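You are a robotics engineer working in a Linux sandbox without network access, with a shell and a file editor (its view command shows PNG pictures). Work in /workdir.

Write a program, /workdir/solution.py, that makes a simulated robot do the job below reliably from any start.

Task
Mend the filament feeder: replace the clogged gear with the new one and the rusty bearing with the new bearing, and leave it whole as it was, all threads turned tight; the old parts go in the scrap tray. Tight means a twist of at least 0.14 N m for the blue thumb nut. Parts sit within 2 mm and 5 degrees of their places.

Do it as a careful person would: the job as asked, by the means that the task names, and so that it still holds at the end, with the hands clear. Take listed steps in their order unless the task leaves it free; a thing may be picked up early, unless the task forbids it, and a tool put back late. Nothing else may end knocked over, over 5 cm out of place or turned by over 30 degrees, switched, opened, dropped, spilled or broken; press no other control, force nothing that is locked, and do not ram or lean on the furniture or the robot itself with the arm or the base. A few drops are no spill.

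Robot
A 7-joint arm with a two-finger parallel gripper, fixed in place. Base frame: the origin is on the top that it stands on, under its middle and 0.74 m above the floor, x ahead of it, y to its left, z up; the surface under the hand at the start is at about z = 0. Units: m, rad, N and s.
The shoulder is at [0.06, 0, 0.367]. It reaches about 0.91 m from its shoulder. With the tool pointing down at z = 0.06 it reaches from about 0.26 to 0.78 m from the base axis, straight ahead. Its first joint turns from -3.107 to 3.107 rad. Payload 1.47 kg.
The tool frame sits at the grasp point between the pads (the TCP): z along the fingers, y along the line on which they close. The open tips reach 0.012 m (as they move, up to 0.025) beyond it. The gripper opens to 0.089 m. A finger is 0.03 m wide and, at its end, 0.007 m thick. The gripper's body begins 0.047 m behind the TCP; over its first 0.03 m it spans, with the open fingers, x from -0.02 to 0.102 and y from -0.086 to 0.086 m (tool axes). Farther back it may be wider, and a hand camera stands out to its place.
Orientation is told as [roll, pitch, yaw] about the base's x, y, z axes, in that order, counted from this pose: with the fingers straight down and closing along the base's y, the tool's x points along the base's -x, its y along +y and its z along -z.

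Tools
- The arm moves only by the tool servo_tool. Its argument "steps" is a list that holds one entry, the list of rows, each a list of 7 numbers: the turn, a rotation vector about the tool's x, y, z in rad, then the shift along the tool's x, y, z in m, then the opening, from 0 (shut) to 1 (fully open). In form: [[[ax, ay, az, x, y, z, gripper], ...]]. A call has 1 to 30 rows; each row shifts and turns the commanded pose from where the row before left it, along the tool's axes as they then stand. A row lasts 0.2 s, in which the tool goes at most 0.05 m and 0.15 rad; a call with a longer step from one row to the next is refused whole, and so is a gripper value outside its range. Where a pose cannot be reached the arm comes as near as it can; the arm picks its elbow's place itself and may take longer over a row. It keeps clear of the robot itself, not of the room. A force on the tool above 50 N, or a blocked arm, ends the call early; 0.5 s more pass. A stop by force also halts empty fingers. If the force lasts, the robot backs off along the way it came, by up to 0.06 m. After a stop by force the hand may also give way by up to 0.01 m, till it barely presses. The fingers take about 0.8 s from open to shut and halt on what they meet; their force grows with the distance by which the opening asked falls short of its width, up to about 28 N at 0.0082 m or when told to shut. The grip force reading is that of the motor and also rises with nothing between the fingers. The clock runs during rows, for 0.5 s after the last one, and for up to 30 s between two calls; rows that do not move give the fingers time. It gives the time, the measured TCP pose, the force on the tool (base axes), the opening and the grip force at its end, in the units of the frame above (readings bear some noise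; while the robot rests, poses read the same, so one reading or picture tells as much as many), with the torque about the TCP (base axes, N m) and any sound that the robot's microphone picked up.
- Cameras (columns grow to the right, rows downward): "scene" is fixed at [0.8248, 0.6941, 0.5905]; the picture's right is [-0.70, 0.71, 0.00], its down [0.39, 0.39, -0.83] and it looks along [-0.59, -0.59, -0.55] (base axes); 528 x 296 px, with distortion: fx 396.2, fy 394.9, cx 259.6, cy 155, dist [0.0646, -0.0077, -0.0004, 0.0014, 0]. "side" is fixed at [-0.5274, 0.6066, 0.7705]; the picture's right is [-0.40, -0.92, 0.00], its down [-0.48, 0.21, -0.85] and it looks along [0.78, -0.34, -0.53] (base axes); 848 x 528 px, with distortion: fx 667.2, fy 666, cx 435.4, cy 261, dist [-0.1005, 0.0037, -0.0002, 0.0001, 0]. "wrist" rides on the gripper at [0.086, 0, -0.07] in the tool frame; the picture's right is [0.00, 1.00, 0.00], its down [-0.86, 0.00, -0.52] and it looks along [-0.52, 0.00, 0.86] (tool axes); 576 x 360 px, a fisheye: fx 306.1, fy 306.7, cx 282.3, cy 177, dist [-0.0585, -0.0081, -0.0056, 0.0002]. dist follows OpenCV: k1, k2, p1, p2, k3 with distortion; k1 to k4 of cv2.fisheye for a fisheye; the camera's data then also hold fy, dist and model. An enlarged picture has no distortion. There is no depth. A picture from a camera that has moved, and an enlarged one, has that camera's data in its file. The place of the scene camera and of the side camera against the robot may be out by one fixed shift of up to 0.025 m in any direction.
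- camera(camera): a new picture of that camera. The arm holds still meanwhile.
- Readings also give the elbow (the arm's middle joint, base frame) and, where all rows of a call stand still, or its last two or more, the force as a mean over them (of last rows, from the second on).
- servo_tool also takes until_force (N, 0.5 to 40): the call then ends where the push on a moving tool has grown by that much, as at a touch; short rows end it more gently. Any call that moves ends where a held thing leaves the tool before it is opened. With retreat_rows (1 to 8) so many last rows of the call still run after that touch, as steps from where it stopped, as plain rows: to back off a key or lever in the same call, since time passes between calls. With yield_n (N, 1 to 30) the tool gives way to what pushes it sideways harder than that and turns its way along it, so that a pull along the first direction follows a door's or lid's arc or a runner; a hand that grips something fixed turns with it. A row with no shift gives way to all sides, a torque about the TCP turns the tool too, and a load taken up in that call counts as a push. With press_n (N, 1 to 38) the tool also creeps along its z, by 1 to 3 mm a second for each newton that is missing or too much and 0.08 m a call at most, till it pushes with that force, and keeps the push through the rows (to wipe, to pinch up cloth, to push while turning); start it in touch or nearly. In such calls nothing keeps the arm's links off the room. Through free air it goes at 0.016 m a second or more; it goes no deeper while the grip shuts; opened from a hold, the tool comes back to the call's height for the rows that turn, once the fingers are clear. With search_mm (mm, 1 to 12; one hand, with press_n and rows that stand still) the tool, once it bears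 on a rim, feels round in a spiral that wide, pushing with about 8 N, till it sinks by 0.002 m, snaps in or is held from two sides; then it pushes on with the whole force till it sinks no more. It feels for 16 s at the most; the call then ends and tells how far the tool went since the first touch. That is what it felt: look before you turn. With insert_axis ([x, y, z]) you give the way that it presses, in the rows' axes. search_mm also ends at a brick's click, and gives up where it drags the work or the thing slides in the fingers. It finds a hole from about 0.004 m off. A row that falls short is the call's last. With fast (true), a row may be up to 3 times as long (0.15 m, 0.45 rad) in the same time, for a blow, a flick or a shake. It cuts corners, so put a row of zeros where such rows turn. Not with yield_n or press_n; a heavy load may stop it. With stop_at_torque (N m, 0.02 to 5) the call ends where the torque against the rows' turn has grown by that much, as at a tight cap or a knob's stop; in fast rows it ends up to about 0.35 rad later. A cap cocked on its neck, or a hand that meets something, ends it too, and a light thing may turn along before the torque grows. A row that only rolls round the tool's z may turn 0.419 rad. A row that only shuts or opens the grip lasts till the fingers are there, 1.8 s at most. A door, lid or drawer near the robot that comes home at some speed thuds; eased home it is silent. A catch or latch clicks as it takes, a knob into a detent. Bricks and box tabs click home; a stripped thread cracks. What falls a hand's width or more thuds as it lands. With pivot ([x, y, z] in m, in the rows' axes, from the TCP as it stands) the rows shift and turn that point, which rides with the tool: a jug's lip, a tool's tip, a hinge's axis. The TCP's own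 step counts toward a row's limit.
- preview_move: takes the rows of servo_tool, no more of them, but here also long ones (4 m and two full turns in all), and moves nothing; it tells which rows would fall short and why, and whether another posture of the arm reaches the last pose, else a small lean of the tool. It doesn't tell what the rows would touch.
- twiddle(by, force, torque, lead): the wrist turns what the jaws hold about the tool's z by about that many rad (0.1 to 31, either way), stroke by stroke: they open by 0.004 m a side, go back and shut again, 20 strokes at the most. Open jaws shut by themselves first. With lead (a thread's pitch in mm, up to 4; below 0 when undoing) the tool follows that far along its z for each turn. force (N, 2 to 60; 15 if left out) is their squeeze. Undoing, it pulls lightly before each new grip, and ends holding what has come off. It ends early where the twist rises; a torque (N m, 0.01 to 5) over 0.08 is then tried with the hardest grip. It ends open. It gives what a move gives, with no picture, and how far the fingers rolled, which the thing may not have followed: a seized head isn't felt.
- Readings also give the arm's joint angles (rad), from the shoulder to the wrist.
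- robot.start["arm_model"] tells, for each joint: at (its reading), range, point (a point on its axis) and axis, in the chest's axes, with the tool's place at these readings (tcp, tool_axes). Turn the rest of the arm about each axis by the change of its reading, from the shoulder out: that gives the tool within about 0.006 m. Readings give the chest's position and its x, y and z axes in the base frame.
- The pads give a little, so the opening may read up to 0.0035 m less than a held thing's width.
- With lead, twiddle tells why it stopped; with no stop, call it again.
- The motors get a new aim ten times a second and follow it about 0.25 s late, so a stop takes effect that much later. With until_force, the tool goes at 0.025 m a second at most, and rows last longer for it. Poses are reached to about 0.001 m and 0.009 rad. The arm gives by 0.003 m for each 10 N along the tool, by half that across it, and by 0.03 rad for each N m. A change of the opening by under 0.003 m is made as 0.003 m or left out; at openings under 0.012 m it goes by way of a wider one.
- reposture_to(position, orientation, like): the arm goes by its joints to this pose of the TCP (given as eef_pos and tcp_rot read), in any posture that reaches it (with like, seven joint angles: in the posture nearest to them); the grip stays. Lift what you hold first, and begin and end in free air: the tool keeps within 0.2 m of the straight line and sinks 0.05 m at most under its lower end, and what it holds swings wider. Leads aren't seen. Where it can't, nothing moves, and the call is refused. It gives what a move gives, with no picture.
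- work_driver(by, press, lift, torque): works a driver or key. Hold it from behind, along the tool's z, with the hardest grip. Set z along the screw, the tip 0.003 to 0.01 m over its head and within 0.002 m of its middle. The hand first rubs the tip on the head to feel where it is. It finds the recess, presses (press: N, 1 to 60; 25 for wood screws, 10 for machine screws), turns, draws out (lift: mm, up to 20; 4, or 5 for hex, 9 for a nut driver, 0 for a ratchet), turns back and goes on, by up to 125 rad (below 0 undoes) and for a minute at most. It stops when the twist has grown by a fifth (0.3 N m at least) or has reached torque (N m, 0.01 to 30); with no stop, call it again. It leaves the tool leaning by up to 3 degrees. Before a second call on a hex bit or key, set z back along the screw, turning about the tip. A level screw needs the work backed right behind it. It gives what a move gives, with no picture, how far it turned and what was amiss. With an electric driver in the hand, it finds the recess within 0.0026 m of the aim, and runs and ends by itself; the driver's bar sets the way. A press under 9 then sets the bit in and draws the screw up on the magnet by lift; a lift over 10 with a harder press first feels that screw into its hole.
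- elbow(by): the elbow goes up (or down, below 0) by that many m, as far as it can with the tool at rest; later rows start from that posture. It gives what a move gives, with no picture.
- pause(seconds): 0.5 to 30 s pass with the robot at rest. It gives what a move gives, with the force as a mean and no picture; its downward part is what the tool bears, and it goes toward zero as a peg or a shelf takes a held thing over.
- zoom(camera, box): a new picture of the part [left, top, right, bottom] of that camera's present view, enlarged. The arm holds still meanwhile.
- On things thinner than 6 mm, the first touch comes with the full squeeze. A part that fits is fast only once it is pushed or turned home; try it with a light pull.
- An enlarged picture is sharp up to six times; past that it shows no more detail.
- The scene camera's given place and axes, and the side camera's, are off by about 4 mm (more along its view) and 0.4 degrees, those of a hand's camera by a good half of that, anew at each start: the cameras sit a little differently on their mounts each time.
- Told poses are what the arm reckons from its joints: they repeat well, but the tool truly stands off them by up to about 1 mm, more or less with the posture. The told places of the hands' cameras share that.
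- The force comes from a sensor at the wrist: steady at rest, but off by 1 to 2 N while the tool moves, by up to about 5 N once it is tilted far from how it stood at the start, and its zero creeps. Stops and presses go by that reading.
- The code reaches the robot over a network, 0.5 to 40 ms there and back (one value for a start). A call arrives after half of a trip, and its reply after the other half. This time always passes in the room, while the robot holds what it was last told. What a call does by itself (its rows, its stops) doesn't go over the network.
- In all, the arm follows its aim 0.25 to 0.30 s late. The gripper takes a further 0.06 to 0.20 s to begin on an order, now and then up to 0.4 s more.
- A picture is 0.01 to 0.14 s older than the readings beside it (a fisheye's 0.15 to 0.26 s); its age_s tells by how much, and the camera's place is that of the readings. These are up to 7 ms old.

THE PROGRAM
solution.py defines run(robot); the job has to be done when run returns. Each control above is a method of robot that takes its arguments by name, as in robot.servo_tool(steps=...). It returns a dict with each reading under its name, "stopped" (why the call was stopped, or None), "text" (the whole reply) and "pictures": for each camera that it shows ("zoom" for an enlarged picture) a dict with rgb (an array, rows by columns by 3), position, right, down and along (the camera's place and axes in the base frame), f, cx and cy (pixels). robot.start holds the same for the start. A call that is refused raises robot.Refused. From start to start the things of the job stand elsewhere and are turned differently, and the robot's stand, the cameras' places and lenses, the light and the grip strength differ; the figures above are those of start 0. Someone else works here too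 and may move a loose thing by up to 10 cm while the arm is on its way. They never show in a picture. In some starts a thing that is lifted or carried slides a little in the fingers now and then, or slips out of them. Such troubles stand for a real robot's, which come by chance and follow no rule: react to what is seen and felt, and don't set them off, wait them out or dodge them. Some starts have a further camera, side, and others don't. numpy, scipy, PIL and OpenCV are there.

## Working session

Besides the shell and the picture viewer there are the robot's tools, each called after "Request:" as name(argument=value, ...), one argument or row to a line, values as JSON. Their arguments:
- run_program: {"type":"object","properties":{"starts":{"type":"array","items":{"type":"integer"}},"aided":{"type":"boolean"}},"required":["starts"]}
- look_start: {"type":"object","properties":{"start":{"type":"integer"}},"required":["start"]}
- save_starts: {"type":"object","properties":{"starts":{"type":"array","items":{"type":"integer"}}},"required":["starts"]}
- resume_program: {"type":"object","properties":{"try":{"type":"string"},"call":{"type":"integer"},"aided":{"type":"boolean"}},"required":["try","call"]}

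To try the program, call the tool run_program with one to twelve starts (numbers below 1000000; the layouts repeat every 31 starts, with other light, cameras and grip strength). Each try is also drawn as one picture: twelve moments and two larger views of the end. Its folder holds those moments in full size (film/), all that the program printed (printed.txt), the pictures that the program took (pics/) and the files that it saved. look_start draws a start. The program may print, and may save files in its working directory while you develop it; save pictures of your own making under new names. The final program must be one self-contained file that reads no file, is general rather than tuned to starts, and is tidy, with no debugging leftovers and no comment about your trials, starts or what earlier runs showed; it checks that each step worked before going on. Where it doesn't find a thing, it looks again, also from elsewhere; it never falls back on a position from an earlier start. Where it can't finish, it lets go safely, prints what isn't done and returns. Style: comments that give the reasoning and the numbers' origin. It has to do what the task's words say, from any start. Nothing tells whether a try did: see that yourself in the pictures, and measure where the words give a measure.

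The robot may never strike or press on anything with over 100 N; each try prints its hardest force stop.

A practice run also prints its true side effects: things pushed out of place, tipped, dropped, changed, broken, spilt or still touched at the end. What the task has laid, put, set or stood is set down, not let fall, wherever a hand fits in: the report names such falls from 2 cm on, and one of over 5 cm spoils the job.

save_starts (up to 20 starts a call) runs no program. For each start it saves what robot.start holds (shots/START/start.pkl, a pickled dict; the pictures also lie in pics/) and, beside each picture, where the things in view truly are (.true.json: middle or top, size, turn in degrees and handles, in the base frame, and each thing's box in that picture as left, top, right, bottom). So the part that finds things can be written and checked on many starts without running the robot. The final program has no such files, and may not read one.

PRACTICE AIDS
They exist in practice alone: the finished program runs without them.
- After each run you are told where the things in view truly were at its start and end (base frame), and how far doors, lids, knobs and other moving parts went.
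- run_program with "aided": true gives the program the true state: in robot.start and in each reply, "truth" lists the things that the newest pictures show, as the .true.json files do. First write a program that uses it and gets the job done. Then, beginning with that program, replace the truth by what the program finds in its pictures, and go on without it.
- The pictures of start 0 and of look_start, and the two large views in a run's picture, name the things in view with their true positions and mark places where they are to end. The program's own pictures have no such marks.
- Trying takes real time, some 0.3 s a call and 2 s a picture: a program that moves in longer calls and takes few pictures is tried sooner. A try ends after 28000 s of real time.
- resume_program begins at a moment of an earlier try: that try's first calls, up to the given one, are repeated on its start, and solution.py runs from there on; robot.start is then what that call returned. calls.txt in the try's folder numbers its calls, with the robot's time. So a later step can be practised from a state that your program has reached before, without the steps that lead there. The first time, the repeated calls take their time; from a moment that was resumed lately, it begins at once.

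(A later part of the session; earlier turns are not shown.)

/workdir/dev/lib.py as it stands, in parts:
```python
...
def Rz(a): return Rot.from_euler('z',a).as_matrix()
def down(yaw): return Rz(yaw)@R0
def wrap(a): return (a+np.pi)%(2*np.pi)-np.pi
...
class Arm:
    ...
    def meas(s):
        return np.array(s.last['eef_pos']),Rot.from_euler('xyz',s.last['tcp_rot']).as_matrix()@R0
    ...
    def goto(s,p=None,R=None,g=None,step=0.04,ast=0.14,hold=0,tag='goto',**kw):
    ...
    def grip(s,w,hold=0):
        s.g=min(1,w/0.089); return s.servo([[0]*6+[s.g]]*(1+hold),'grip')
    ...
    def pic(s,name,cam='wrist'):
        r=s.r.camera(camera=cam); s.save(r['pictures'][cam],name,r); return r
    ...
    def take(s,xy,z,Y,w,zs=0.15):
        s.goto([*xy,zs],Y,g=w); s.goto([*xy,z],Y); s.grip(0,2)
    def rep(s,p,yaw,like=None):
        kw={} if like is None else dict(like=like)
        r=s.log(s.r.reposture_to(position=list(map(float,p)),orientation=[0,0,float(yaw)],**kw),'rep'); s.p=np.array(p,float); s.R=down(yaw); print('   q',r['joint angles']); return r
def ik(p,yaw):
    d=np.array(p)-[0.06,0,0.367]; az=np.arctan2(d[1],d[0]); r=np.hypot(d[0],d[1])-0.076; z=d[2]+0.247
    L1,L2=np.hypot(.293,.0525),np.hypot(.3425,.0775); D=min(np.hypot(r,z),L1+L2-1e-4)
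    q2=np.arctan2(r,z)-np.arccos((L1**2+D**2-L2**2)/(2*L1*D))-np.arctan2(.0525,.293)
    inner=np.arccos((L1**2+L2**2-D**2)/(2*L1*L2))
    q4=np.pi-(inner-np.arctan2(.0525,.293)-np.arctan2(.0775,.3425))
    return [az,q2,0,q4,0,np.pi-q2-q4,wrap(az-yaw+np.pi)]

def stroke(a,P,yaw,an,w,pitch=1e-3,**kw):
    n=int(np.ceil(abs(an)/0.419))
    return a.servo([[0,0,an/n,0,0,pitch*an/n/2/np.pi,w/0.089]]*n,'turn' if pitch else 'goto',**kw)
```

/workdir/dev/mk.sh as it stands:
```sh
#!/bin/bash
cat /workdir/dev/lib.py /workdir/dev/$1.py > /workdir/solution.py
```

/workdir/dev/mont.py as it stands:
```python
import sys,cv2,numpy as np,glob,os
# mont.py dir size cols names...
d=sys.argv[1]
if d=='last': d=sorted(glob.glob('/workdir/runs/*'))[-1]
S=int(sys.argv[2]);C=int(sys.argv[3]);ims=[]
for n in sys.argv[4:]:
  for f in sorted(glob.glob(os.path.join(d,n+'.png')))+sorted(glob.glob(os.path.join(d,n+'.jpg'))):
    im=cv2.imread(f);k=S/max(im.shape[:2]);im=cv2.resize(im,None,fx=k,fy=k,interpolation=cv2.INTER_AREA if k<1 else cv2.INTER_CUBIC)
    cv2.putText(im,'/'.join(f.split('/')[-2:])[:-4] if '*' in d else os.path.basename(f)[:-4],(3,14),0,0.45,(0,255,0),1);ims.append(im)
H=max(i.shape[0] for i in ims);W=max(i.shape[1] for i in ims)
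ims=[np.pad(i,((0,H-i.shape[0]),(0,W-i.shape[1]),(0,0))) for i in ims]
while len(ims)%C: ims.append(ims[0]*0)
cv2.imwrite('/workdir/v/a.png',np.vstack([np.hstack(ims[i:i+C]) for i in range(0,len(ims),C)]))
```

```bash
cd /workdir && cat dev/c1.py && python dev/tr.py | head -60
```

```text
def pose_for(X,camz,tilt,ang):
    d=np.array(X[:2])-[0.06,0];az=np.arctan2(d[1],d[0]);r=np.hypot(*d)
    R=Rz(az)@Rot.from_euler('y',-tilt).as_matrix()@down(np.pi)
    rc=r+(camz-X[2])*np.tan(ang-tilt)
    p=np.array([0.06+rc*np.cos(az),rc*np.sin(az),camz])-R@[0.086,0,-0.07]
    return p,R
def clampr(p,lo,hi):
    d=p[:2]-[0.06,0];r=np.hypot(*d);p=p.copy();p[:2]=[0.06,0]+d*np.clip(r,lo,hi)/r;return p
def run(robot):
    a=Arm(robot)
    T={}
    def upd(r):
        for t in r.get('truth',[]): T[t['name']]=t
    upd(robot.start)
    F=np.array(T['red hand knob']['centre']);fy=np.radians(T['feeder cover']['yaw'])
    az=np.arctan2(F[1],F[0]-0.06)
    a.goto([*a.p[:2],max(a.p[2],0.35)])
    p,R=pose_for(F,0.45,0,0.3);p=clampr(p,0.42,0.55);a.rep(p,wrap(az+np.pi),ik(p,az+np.pi))
    ax=np.array([np.cos(fy),np.sin(fy),0])
    if ax@[np.cos(az),np.sin(az),0]<0: ax=-ax;fy+=np.pi
    for i,(r,t) in enumerate([(0.62,0.25),(0.40,0)]):
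        R=Rz(az)@Rot.from_euler('y',-t).as_matrix()@down(np.pi)
        a.goto([0.06+r*np.cos(az),r*np.sin(az),0.35],R,hold=2);upd(a.pic(f'o{i}'))
    a.goto([*F[:2],0.2],down(fy+np.pi),hold=2);a.zoom(F,100,'f0')
    for i,t in enumerate([0,-1.3,-2.5,1.3,2.5]):
        if i==0: a.goto([*F[:2],0.13],hold=2);t0=0
        else: stroke(a,0,0,t-t0,0.089,0);a.goto(hold=1);t0=t
        a.zoom(F+0.005*a.R[:,0],140,f'f{i+1}')
    stroke(a,0,0,-t0,0.089,0)
    a.goto(g=0.012,hold=4);a.goto([*F[:2],0.11],step=0.001,until_force=3,tag='touch');a.goto([*F[:2],0.16],g=0.089)
    for n,k in [('new gear','g'),('new bearing','b')]:
        X=np.array(T[n]['centre']);r=np.hypot(X[0]-0.06,X[1])
        for i,ang in enumerate([0.2,0.5]):
            p,R=pose_for(X,0.215+0.03*(r>0.66),0.35*(r>0.66),ang);a.goto(clampr(p,0.25,0.8),R,hold=2);a.zoom(X,55,f'{k}{i}')
        a.goto([*F[:2],0.16],down(fy+np.pi))
0 F[0.38,0.175] 180 r364 sh[320,175] G[-25,-88]r433 B[-75,-194]r540 T[115,47]r241@120 L[-13,286]@12 
1 F[0.392,-0.145] 135 r362 sh[337,132] G[15,108]r323 B[-24,-78]r417 
2 F[0.27,-0.125] 0 r244 sh[-210,125] G[-54,-117]r287 B[110,-41]r360 
3 F[0.32,-0.175] 0 r313 sh[-260,175] G[-112,-10]r236 B[-42,-74]r330 T[230,30]r511@0 L[108,277]@-14 
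4 F[0.43,0.175] 180 r409 sh[370,175] G[-103,-5]r506 B[-286,-16]r683 T[230,30]r201@0 
5 F[0.43,0.275] 180 r461 sh[370,275] G[-241,-194]r770 B[-108,-101]r608 L[43,320]@-5 
6 F[0.35,0.103] 45 r307 sh[-278,132] G[-286,-119]r251 B[2,-101]r364 T[141,-21]r445@83 L[116,250]@19 
7 F[0.18,-0.286] 135 r310 sh[287,-117] G[-173,24]r480 B[41,-102]r246 T[129,21]r209@82 L[28,264]@7 
8 F[0.27,-0.125] 0 r244 sh[-210,125] G[98,-58]r358 B[15,-133]r342 T[230,30]r450@0 L[100,285]@0 
9 F[0.38,0.275] 180 r421 sh[320,275] G[-33,-60]r486 B[-249,96]r596 T[230,30]r261@0 
10 F[0.43,0.275] 180 r461 sh[370,275] G[-118,-116]r625 B[-40,-127]r574 T[230,30]r282@0 L[47,271]@13 
11 F[0.35,0.103] 45 r307 sh[-278,132] G[34,103]r313 B[75,-16]r382tilt19 T[229,30]r517@0 L[130,307]@-10 
12 F[0.392,-0.216] 135 r396 sh[387,82] G[170,-54]r256 B[76,-4]r323tilt25 T[230,29]r166@0 L[-14,247]@-7 
13 F[0.43,0.275] -180 r461 sh[370,275] G[-96,-44]r564 B[-22,-158]r584 T[230,30]r282@0 L[-53,271]@15 
14 F[0.225,-0.43] 90 r460 sh[430,165] G[-154,25]r600 B[79,-160]r478 T[230,30]r241@0 L[-57,263]@17 
15 F[0.225,-0.43] 90 r460 sh[430,165] G[0,-72]r490 B[30,-132]r498 T[230,30]r241@0 L[-72,225]@-3 
16 F[0.175,0.32] 90 r340 sh[-320,115] G[-148,-143]r310 B[-211,-123]r261 T[230,30]r556@0 
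17 F[0.286,0.18] -135 r288 sh[287,-33] G[-63,-76]r352 B[-82,79]r385 T[13,91]r300@-2 L[-6,282]@8 
18 F[0.392,-0.216] 135 r396 sh[387,82] G[82,-45]r330 B[-34,-93]r456 T[230,29]r166@0 L[16,253]@4 
19 F[0.32,-0.175] 0 r313 sh[-260,175] G[-256,-92]r267 B[-73,-118]r347 
20 F[0.225,-0.43] 90 r460 sh[430,165] G[-34,-187]r582 B[-269,-177]r778 T[230,30]r241@0 L[-38,266]@6 
21 F[0.392,-0.216] 135 r396 sh[387,82] G[-69,81]r456 B[-134,21]r524 T[230,29]r166@0 L[-1,223]@-4 
22 F[0.18,-0.286] 135 r310 sh[287,-117] G[-173,-105]r459 B[-287,-185]r578 
23 F[0.38,0.175] 180 r364 sh[320,175] G[-296,72]r624 B[191,-58]r266 T[97,-85]r342@83 L[-37,254]@17 
24 F[0.225,-0.43] 90 r460 sh[430,165] G[-3,94]r438 B[68,7]r394tilt14 T[230,30]r241@0 L[-75,280]@-1 
25 F[0.18,-0.286] 135 r310 sh[287,-117] G[16,98]r346 B[-110,-44]r404 T[131,19]r207@-52 L[48,290]@4 
26 F[0.225,-0.43] 90 r460 sh[430,165] G[68,-117]r458 B[64,90]r373 T[230,30]r241@0 L[-46,278]@-10 
27 F[0.216,0.393] -135 r422 sh[388,168] G[8,-185]r518 B[-92,-151]r576 T[139,21]r289@-42 L[28,244]@2 
28 F[0.225,-0.43] 90 r460 sh[430,165] G[72,39]r379 B[-291,-1]r739 T[230,30]r241@0 
29 F[0.43,0.225] 180 r433 sh[370,225] G[-115,0]r534 B[-223,34]r623 L[-92,195]@-4 
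30 F[0.43,0.175] 180 r409 sh[370,175] G[49,-70]r403 B[-16,39]r409tilt27 T[90,87]r293@-57 L[58,319]@6 
31 F[0.38,0.175] 180 r364 sh[320,175] G[-25,-88]r433 B[-75,-194]r540 T[115,47]r241@120 
32 F[0.392,-0.145] 135 r362 sh[337,132] G[15,108]r323 B[-24,-78]r417 T[129,42]r226@128 
33 F[0.27,-0.125] 0 r244 sh[-210,125] G[-54,-117]r287 B[110,-41]r360 
34 F[0.32,-0.175] 0 r313 sh[-260,175] G[-112,-10]r236 B[-42,-74]r330 T[230,30]r511@0 L[108,277]@-14 
35 F[0.43,0.175] 180 r409 sh[370,175] G[-103,-5]r506 B[-286,-16]r683 L[38,261]@11 
36 F[0.43,0.275] 180 r461 sh[370,275] G[-241,-194]r770 B[-108,-101]r608 T[126,-57]r412@89 
37 F[0.35,0.103] 45 r307 sh[-278,132] G[-286,-119]r251 B[2,-101]r364 T[141,-21]r445@83 
38 F[0.18,-0.286] 135 r310 sh[287,-117] G[-173,24]r480 B[41,-102]r246 T[129,21]r209@82 L[28,264]@7 
39 F[0.27,-0.125] 0 r244 sh[-210,125] G[98,-58]r358 B[15,-133]r342 T[230,30]r450@0 L[100,285]@0 
{'feeder cover', 'filter grille', 'filter fan', 'clogged gear', 'feeder scrap', 'spares block', 'red hand knob', 'blue thumb nut', 'scrap tray', 'leaflet', 'carbon cartridge', 'pleated filter', 'rusty bearing', 'new bearing', 'new gear'}
```

View /workdir/start0/pics/000_scene.png

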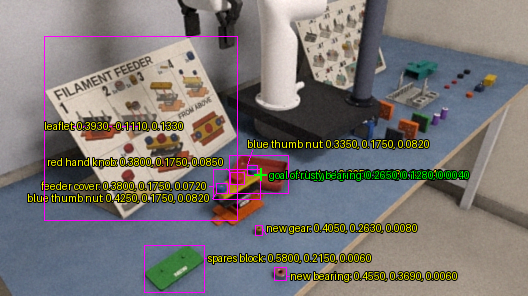

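```bash
cd /workdir && python dev/mont.py runs/016_start11 400 4 o0 o1 f0 f1 f2 f3 f4 f5 g0 g1 b0 b1
```

```text
(no output)
```

View /workdir/v/a.png

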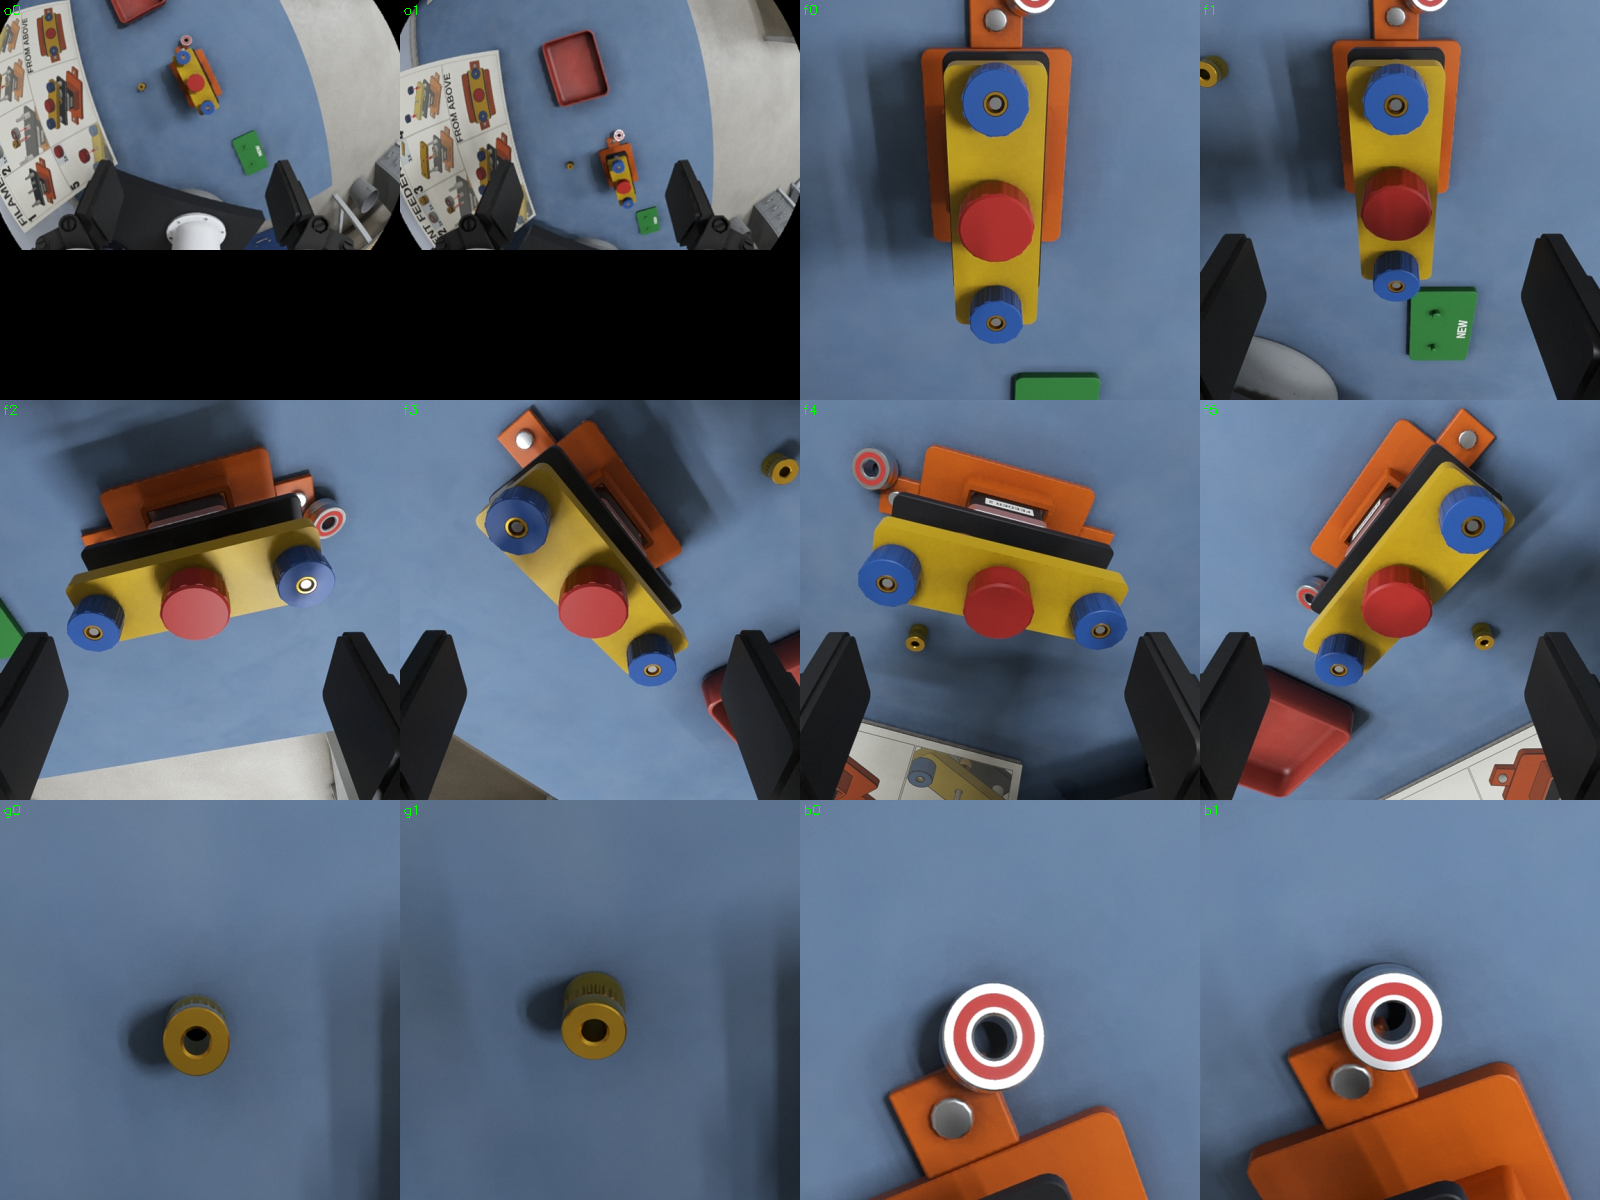

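```bash
cd /workdir && python dev/mont.py 'runs/*' 320 5 'a[0-6]' && cp v/a.png v/b.png && python dev/mont.py 'runs/01[035]*' 320 5 'b[0-6]' k && ls runs
```

```text
003_start0
004_start0
005_start0
006_start0
007_start0
008_start0
009_start0
010_start0
011_start0
012_start0
013_start0
014_start0
015_start0
016_start0
016_start11
016_start12
016_start24
016_start30
016_start5
017_start33
017_start34
017_start36
017_start37
017_start38
017_start40
017_start48
017_start51
017_start52
017_start53
017_start59
017_start61
```

View /workdir/v/b.png

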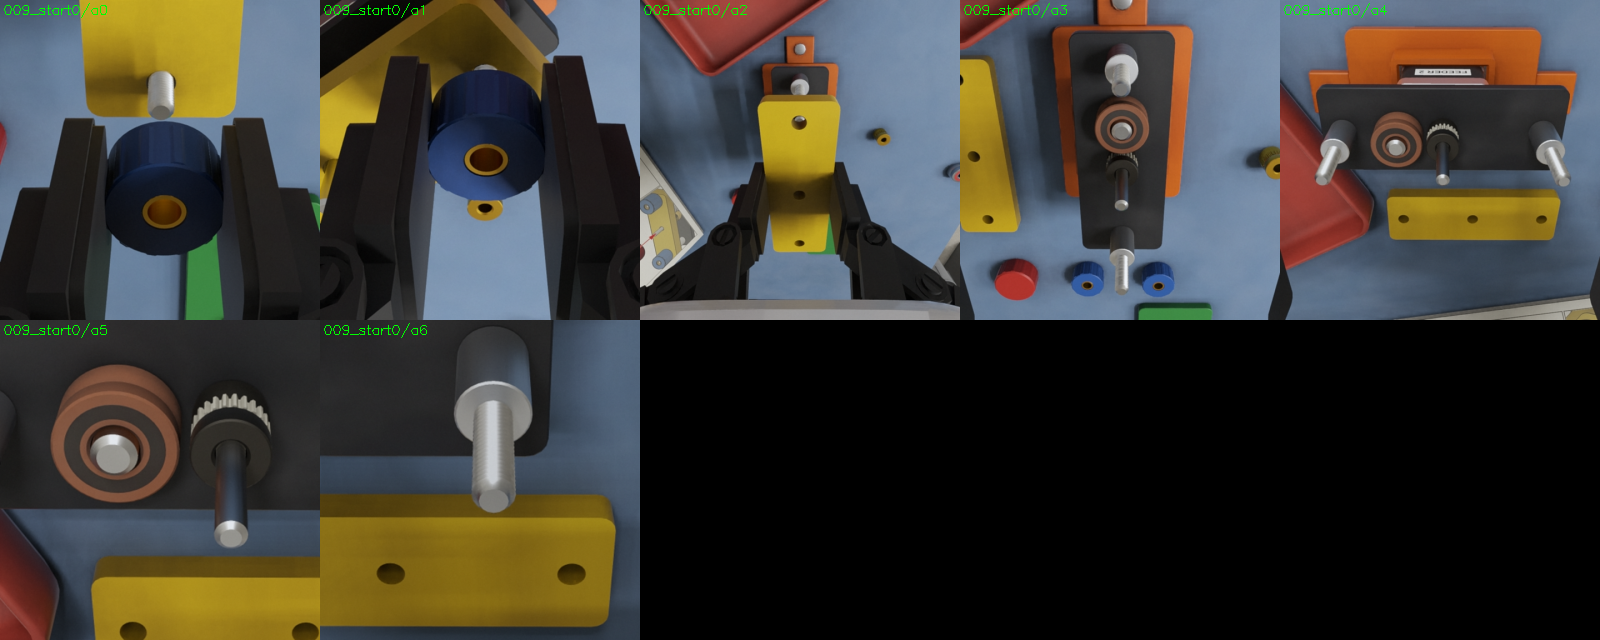

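View /workdir/v/a.png

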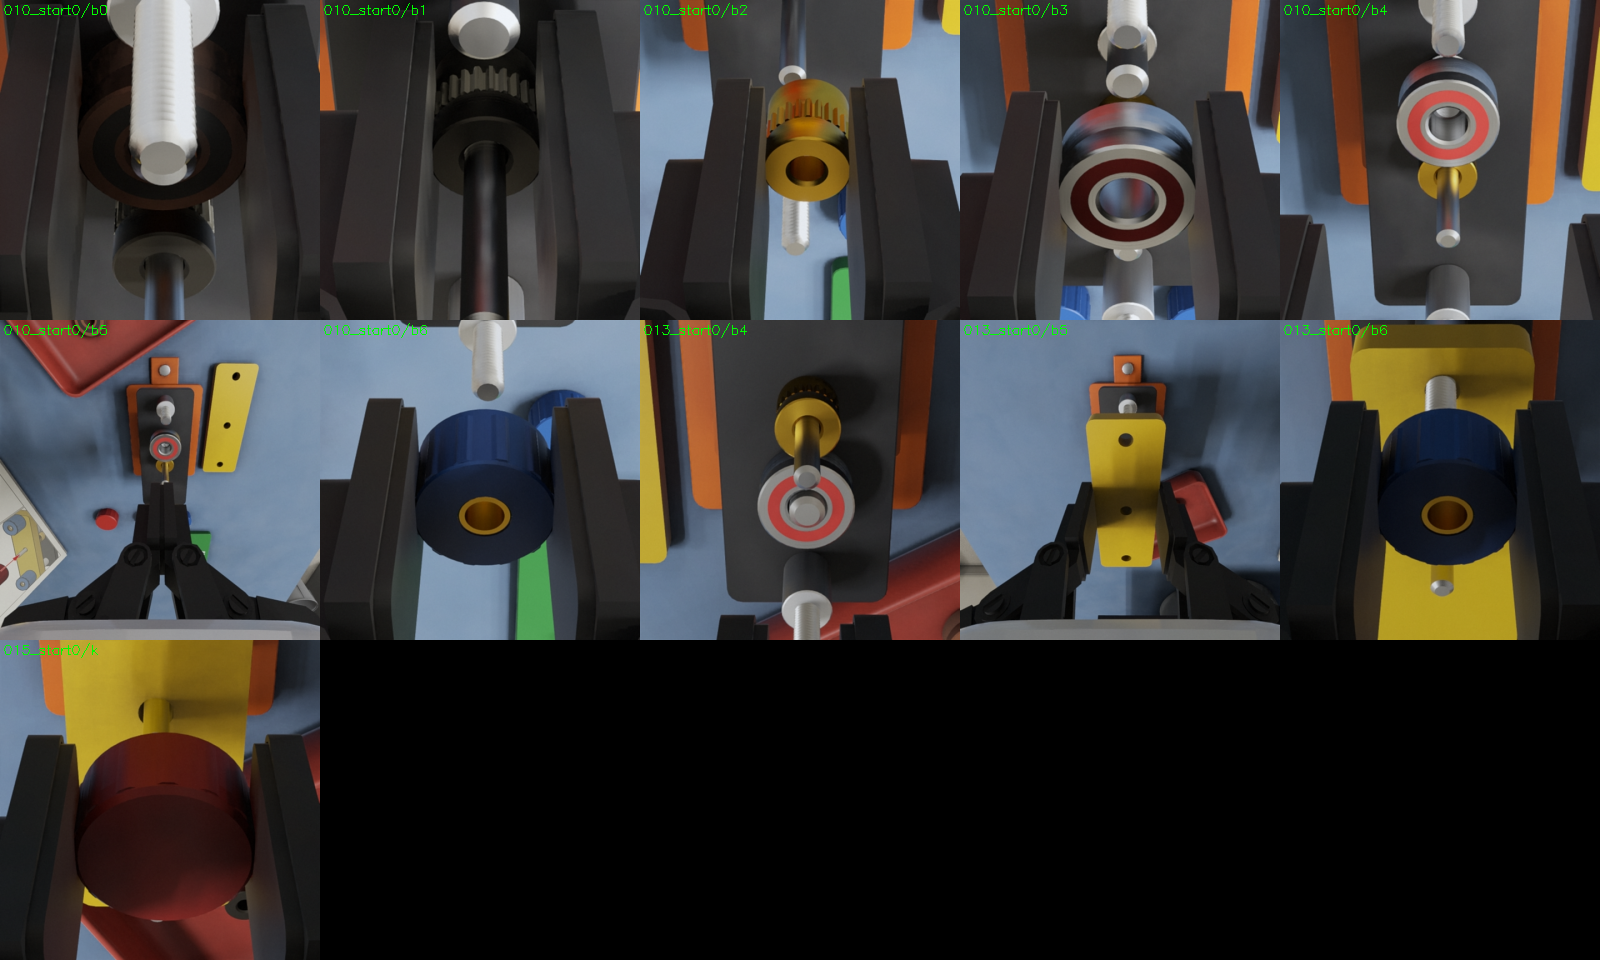

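```bash
cd /workdir && cat > dev/c2.py <<'EOF'
H={'knob':.014,'nut':.013,'cover':.009,'gear':.015,'bearing':.011}
W={'knob':.028,'nut':.022,'cover':.036,'gear':.014,'bearing':.022}
class Lost(Exception): pass
def run(robot):
    a=Arm(robot); T={}; cnt=[0]; ev=[]
    def upd(r):
        new={}
        for t in r.get('truth',[]):
            if 'centre' in t: new.setdefault(t['name'],[]).append(t)
        T.update(new)
    upd(robot.start)
    def look(tag):
        cnt[0]+=1; upd(a.pic(f'{cnt[0]:03d}_{tag}'))
    def zoom(X,half,tag):
        cnt[0]+=1; upd(a.zoom(X,half,f'{cnt[0]:03d}_{tag}'))
    def near(n,X): return min(T[n],key=lambda t:np.linalg.norm(np.array(t['centre'])-X))
    F=np.array(T['red hand knob'][0]['centre']);fy=np.radians(T['feeder cover'][0]['yaw']);F[2]=0
    az=np.arctan2(F[1],F[0]-0.06);RF=Rz(fy)
    at=lambda x,y=0,z=0:F+RF@[x,y,z]
    Y=fy+np.pi if np.cos(fy-az)>0 else fy
    a.goto([*a.p[:2],max(a.p[2],0.35)])
    r=np.clip(np.hypot(F[0]-.06,F[1])+.03,.42,.55);p=[.06+r*np.cos(az),r*np.sin(az),.38]
    a.rep(p,wrap(az+np.pi),ik(p,az+np.pi));a.goto(hold=1);look('ov')
    occ=[np.array(T[n][0]['centre']) for n in('new gear','new bearing') if n in T]
    big=[np.array(T[n][0]['centre']) for n in('scrap tray','spares block') if n in T]
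    def spot(rad):
        best=None
        for x in np.arange(-.2,.2,.01):
            for y in np.arange(-.2,.05,.01):
                P=at(x,y);r=np.hypot(P[0]-.06,P[1])
                c=min([np.linalg.norm(P-o)-.02 for o in occ]+[np.linalg.norm(P-o)-.07 for o in big]+[np.hypot(max(abs(x)-.07,0),max(abs(y)-.04,0))-.01])
                if .27<r<.66 and c>rad and(best is None or np.hypot(x,y)<best[0]): best=np.hypot(x,y),P
        return best[1]
    def inhand(n,k,tag):
        a.goto(hold=1);p,R=a.meas()
        zoom(p+R@[0,0,.018],150 if k=='cover' else 60,f'h_{k}_{tag}')
        t=near(n,p);d=R.T@(np.array(t['centre'])-p)
        return np.r_[d*1000,t['tilt'],(t['yaw']-np.degrees(a.last['tcp_rot'][2]))%360].round(1)
    def cmp(n,h0,h1,tag):
        if np.abs(h0-h1)[:4].max()>1.6: ev.append(f"SLIDE {n} {tag} t={a.last['time_s']:.0f} {h0}->{h1}")
        if np.abs(h1[:3]).max()>40: raise Lost
    def mv(n,*x,**kw):
        r=a.goto(*x,**kw)
        if r['stopped']: ev.append(f"STOP {n} t={r['time_s']:.0f} {r['stopped'][:40]} at {r['eef_pos']} {r.get('heard')}")
    def carry(n,k,P,yaw,z=.14):
        h0=inhand(n,k,'a');mv(n,[*a.p[:2],.145],step=.02);h1=inhand(n,k,'b');cmp(n,h0,h1,'lift')
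        mv(n,[*P[:2],.145],down(yaw),step=.03);h2=inhand(n,k,'c');cmp(n,h1,h2,'carry');return h2
    def setdown(n,k,P,yaw,z0=0):
        h=carry(n,k,P,yaw);z=z0+H[k]/2+h[2]/1000
        mv(n,[*P[:2],z+.012]);a.goto([*P[:2],z-.004],step=.001,until_force=2);cmp(n,h,inhand(n,k,'d'),'down');a.grip(W[k]+.012);a.goto([*P[:2],.145])
    def pick(n,k,P):
        for i in range(3):
            azp=np.arctan2(P[1],P[0]-.06)
            a.goto([*a.p[:2],.145],g=.089);a.goto([*P[:2],.145],down(azp+np.pi),hold=2);look('l_'+k)
            t=near(n,P);X=np.array(t['centre']);zoom(X,110 if k=='cover' else 48,'z_'+k)
            d=RF.T@(X-F);d=np.sign(d)*np.maximum(np.abs(d)-[.05,0,0],0);y=fy+np.arctan2(d[1],d[0]) if np.hypot(*d[:2])<.1 else azp
            if k=='cover': y=np.radians(t['yaw'])
            if np.cos(y-azp)>0:y+=np.pi
            a.goto([*X[:2],.145],down(y),g=W[k]+.014);a.goto([*X[:2],X[2]+.05],hold=2);zoom(X,140 if k=='cover' else 55,'p_'+k)
            t=near(n,P);X2=np.array(t['centre'])
            if np.linalg.norm((X2-P)[:2])>.004: ev.append(f"MOVED {n} t={a.last['time_s']:.0f} by {(X-P)[:2].round(3)} then {(X2-X)[:2].round(3)} tilt {t['tilt']}")
            P=X2
            if np.linalg.norm(X2-X)>.003: continue
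            a.goto([*X[:2],X[2]-H[k]/2+.0265],step=.004,until_force=5);r=a.grip(0,2)
            if abs(r['opening']-W[k])<.002: return
            ev.append(f'MISS {n} {r["opening"]}')
        raise Lost
    def fetch(n,k,P,G,yaw):
        for i in range(3):
            try:
                pick(n,k,P);h=carry(n,k,G,yaw);Q=G-down(yaw)@[h[0]/1000,0,0];return Q,h[2]/1000+H[k]/2,h
            except Lost:
                look('lost');upd(robot.camera(camera='scene'));t=near(n,a.p);ev.append(f"LOST {n} now {(RF.T@(np.array(t['centre'])-F)).round(3)} tilt {t['tilt']}");P=np.array(t['centre'])
                if t['tilt']>30: raise
    def lower(n,k,Q,foot,h,top,seat,f):
        mv(n,[*Q[:2],top+foot+.010],hold=1);h2=inhand(n,k,'e');cmp(n,h,h2,'pre')
        a.goto([*Q[:2],top+foot+.002],step=.003);e=a.p-a.meas()[0];Q=Q+[e[0],e[1],0];a.goto([*Q[:2],top+foot+.001])
        r=a.goto([*Q[:2],seat+foot-.003],step=.0015,until_force=f,tag='low');d=r['eef_pos'][2]-foot-seat
        print('LOWER',n,round(d*1000,1));return d
    def push(G,z,f):
        a.goto([*G[:2],z+.012]);a.grip(.011);r=a.goto([*G[:2],z-.02],step=.001,until_force=f,tag='push');return r['eef_pos'][2]
    def off(n,k,P,yaw,z0=0):
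        for i in range(3):
            try: return setdown(n,k,P,yaw,z0)
            except Lost:
                look('lost');upd(robot.camera(camera='scene'));t=near(n,a.p);ev.append(f"LOST {n} now {(RF.T@(np.array(t['centre'])-F)).round(3)} tilt {t['tilt']}")
                if t['tilt']>30: raise
                pick(n,k,np.array(t['centre']))
    try:
        K,N,C='red hand knob','blue thumb nut','feeder cover'
        pc=spot(.07);occ+=[pc,pc+RF@[.04,0,0],pc-RF@[.04,0,0]];pk=spot(.035);occ.append(pk);pn=[]
        a.take(F[:2],.104,down(Y),.042);off(K,'knob',pk,Y)
        for x in(-.045,.045):
            G=at(x);m=np.arctan2(G[1],G[0]-.06)+np.pi
            a.goto([*G[:2],.145],down(m),g=.030);stroke(a,0,0,2.09,.030,0);a.goto([*G[:2],.1025],step=.02)
            for i in range(14):
                a.grip(0);stroke(a,0,0,-4.18,0);z=a.p[2]
                if i>=8:
                    r=a.goto([*G[:2],z+.004],step=.001,until_force=4)
                    if not r['stopped']: break
                a.grip(.030);a.goto([*G[:2],min(z,.1085)]);stroke(a,0,0,4.18,.030,0)
            print('strokes',i+1);a.goto([*G[:2],.118],step=.004);stroke(a,0,0,2.09,0,0)
            P=spot(.035);occ.append(P);pn.append(P);off(N,'nut',P,m)
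        a.take(F[:2],.091,down(Y),.05);off(C,'cover',pc,Y)
        a.goto([*F[:2],.16],down(Y),g=.089,hold=2);zoom(at(0,0,.06),120,'open')
        for n,k,x,z,s in(('rusty bearing','bearing',.02,.0775,1),('clogged gear','gear',0,.077,-1)):
            t=np.array(T['scrap tray'][0]['centre']);u=t-[.06,0,t[2]];rr=np.linalg.norm(u);u/=rr
            P=t+u*np.clip(.26-rr,0,.025)+s*.018*np.array([-u[1],u[0],0])
            a.take(at(x)[:2],z,down(Y),W[k]+.012);off(n,k,P,np.arctan2(u[1],u[0])+np.pi,.004);a.goto(g=.089,hold=3);look('tray')
            t2=np.array(T['scrap tray'][0]['centre'])
            if np.linalg.norm(t2-t)>.003: ev.append(f'TRAY moved {t2-t}')
        n='new gear';Q,foot,h=fetch(n,'gear',np.array(T[n][0]['centre']),F,Y);d=lower(n,'gear',Q,foot,h,.088,.049,4)
        if d>.002: ev.append(f'FAIL gear {d:.4f}');raise Lost
        a.grip(.028);a.goto([*Q[:2],.145])
        n='new bearing';Q,foot,h=fetch(n,'bearing',np.array(T[n][0]['centre']),at(.02),Y);d=lower(n,'bearing',Q,foot,h,.065,.051,10)
        if d>.013: ev.append(f'FAIL bearing {d:.4f}');raise Lost
        a.grip(.034);a.goto([*Q[:2],.112]);push(at(.02),.1,38);z=push(at(.02),.09,38);ev.append(f'brg {d:.4f} {z}');a.goto([*Q[:2],.145]);a.goto(g=.089,hold=3);zoom(at(0,0,.06),120,'new')
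        Q,foot,h=fetch(C,'cover',pc,F,Y);d=lower(C,'cover',Q,foot,h,.088,.067,6)
        if d>.002: ev.append(f'FAIL cover {d:.4f}');raise Lost
        a.grip(.05)
        for x,P in zip((-.045,.045),pn):
            G=at(x);m=np.arctan2(G[1],G[0]-.06)+np.pi
            Q,foot,h=fetch(N,'nut',P,G,m);d=lower(N,'nut',Q,foot,h,.088,.082,3)
            if d>.002: ev.append(f'FAIL nut {d:.4f}');raise Lost
            stroke(a,0,0,2.09,0);z=.082+.0265-.0003;back=4.18
            for i in range(14):
                a.grip(.030);a.goto([*G[:2],z]);stroke(a,0,0,-back,.030,0);a.grip(0)
                p0,R1=a.p.copy(),a.R.copy();r=stroke(a,0,0,4.18,0,stop_at_torque=.1);z=max(.1025,z-.000665)
                if r['stopped']: break
                a.p=p0-[0,0,.000665];a.R=R1@Rz(4.18)
            a.grip(.030);stroke(a,0,0,wrap(a.last['tcp_rot'][2]-m),.030,0);a.goto([*G[:2],.1025],down(m));m0=a.goto(hold=2)['moment'][2];a.grip(0,1)
            for j in range(15):
                r=stroke(a,0,0,.04,0)
                if r['moment'][2]-m0>.22: break
            ev.append(f"nut {i+1} {j+1} {r['moment'][2]-m0:.2f}");a.grip(.034)
        Q,foot,h=fetch(K,'knob',pk,F,Y);d=lower(K,'knob',Q,foot,h,.088,.078,8)
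        if d>.003: ev.append(f'FAIL knob {d:.4f}');raise Lost
        a.grip(.04);z=push(F,.118,38);ev.append(f"knob {z} {a.last.get('heard')}");a.goto([*F[:2],.16]);a.goto(g=.089,hold=3);zoom(at(0,0,.08),120,'end');ev.append('DONE')
    except Lost: ev.append('ABORT')
    open('ev.txt','w').write('\n'.join(ev)+'\n');print('\n'*60)
EOF
dev/mk.sh c2
```

```text
(no output)
```

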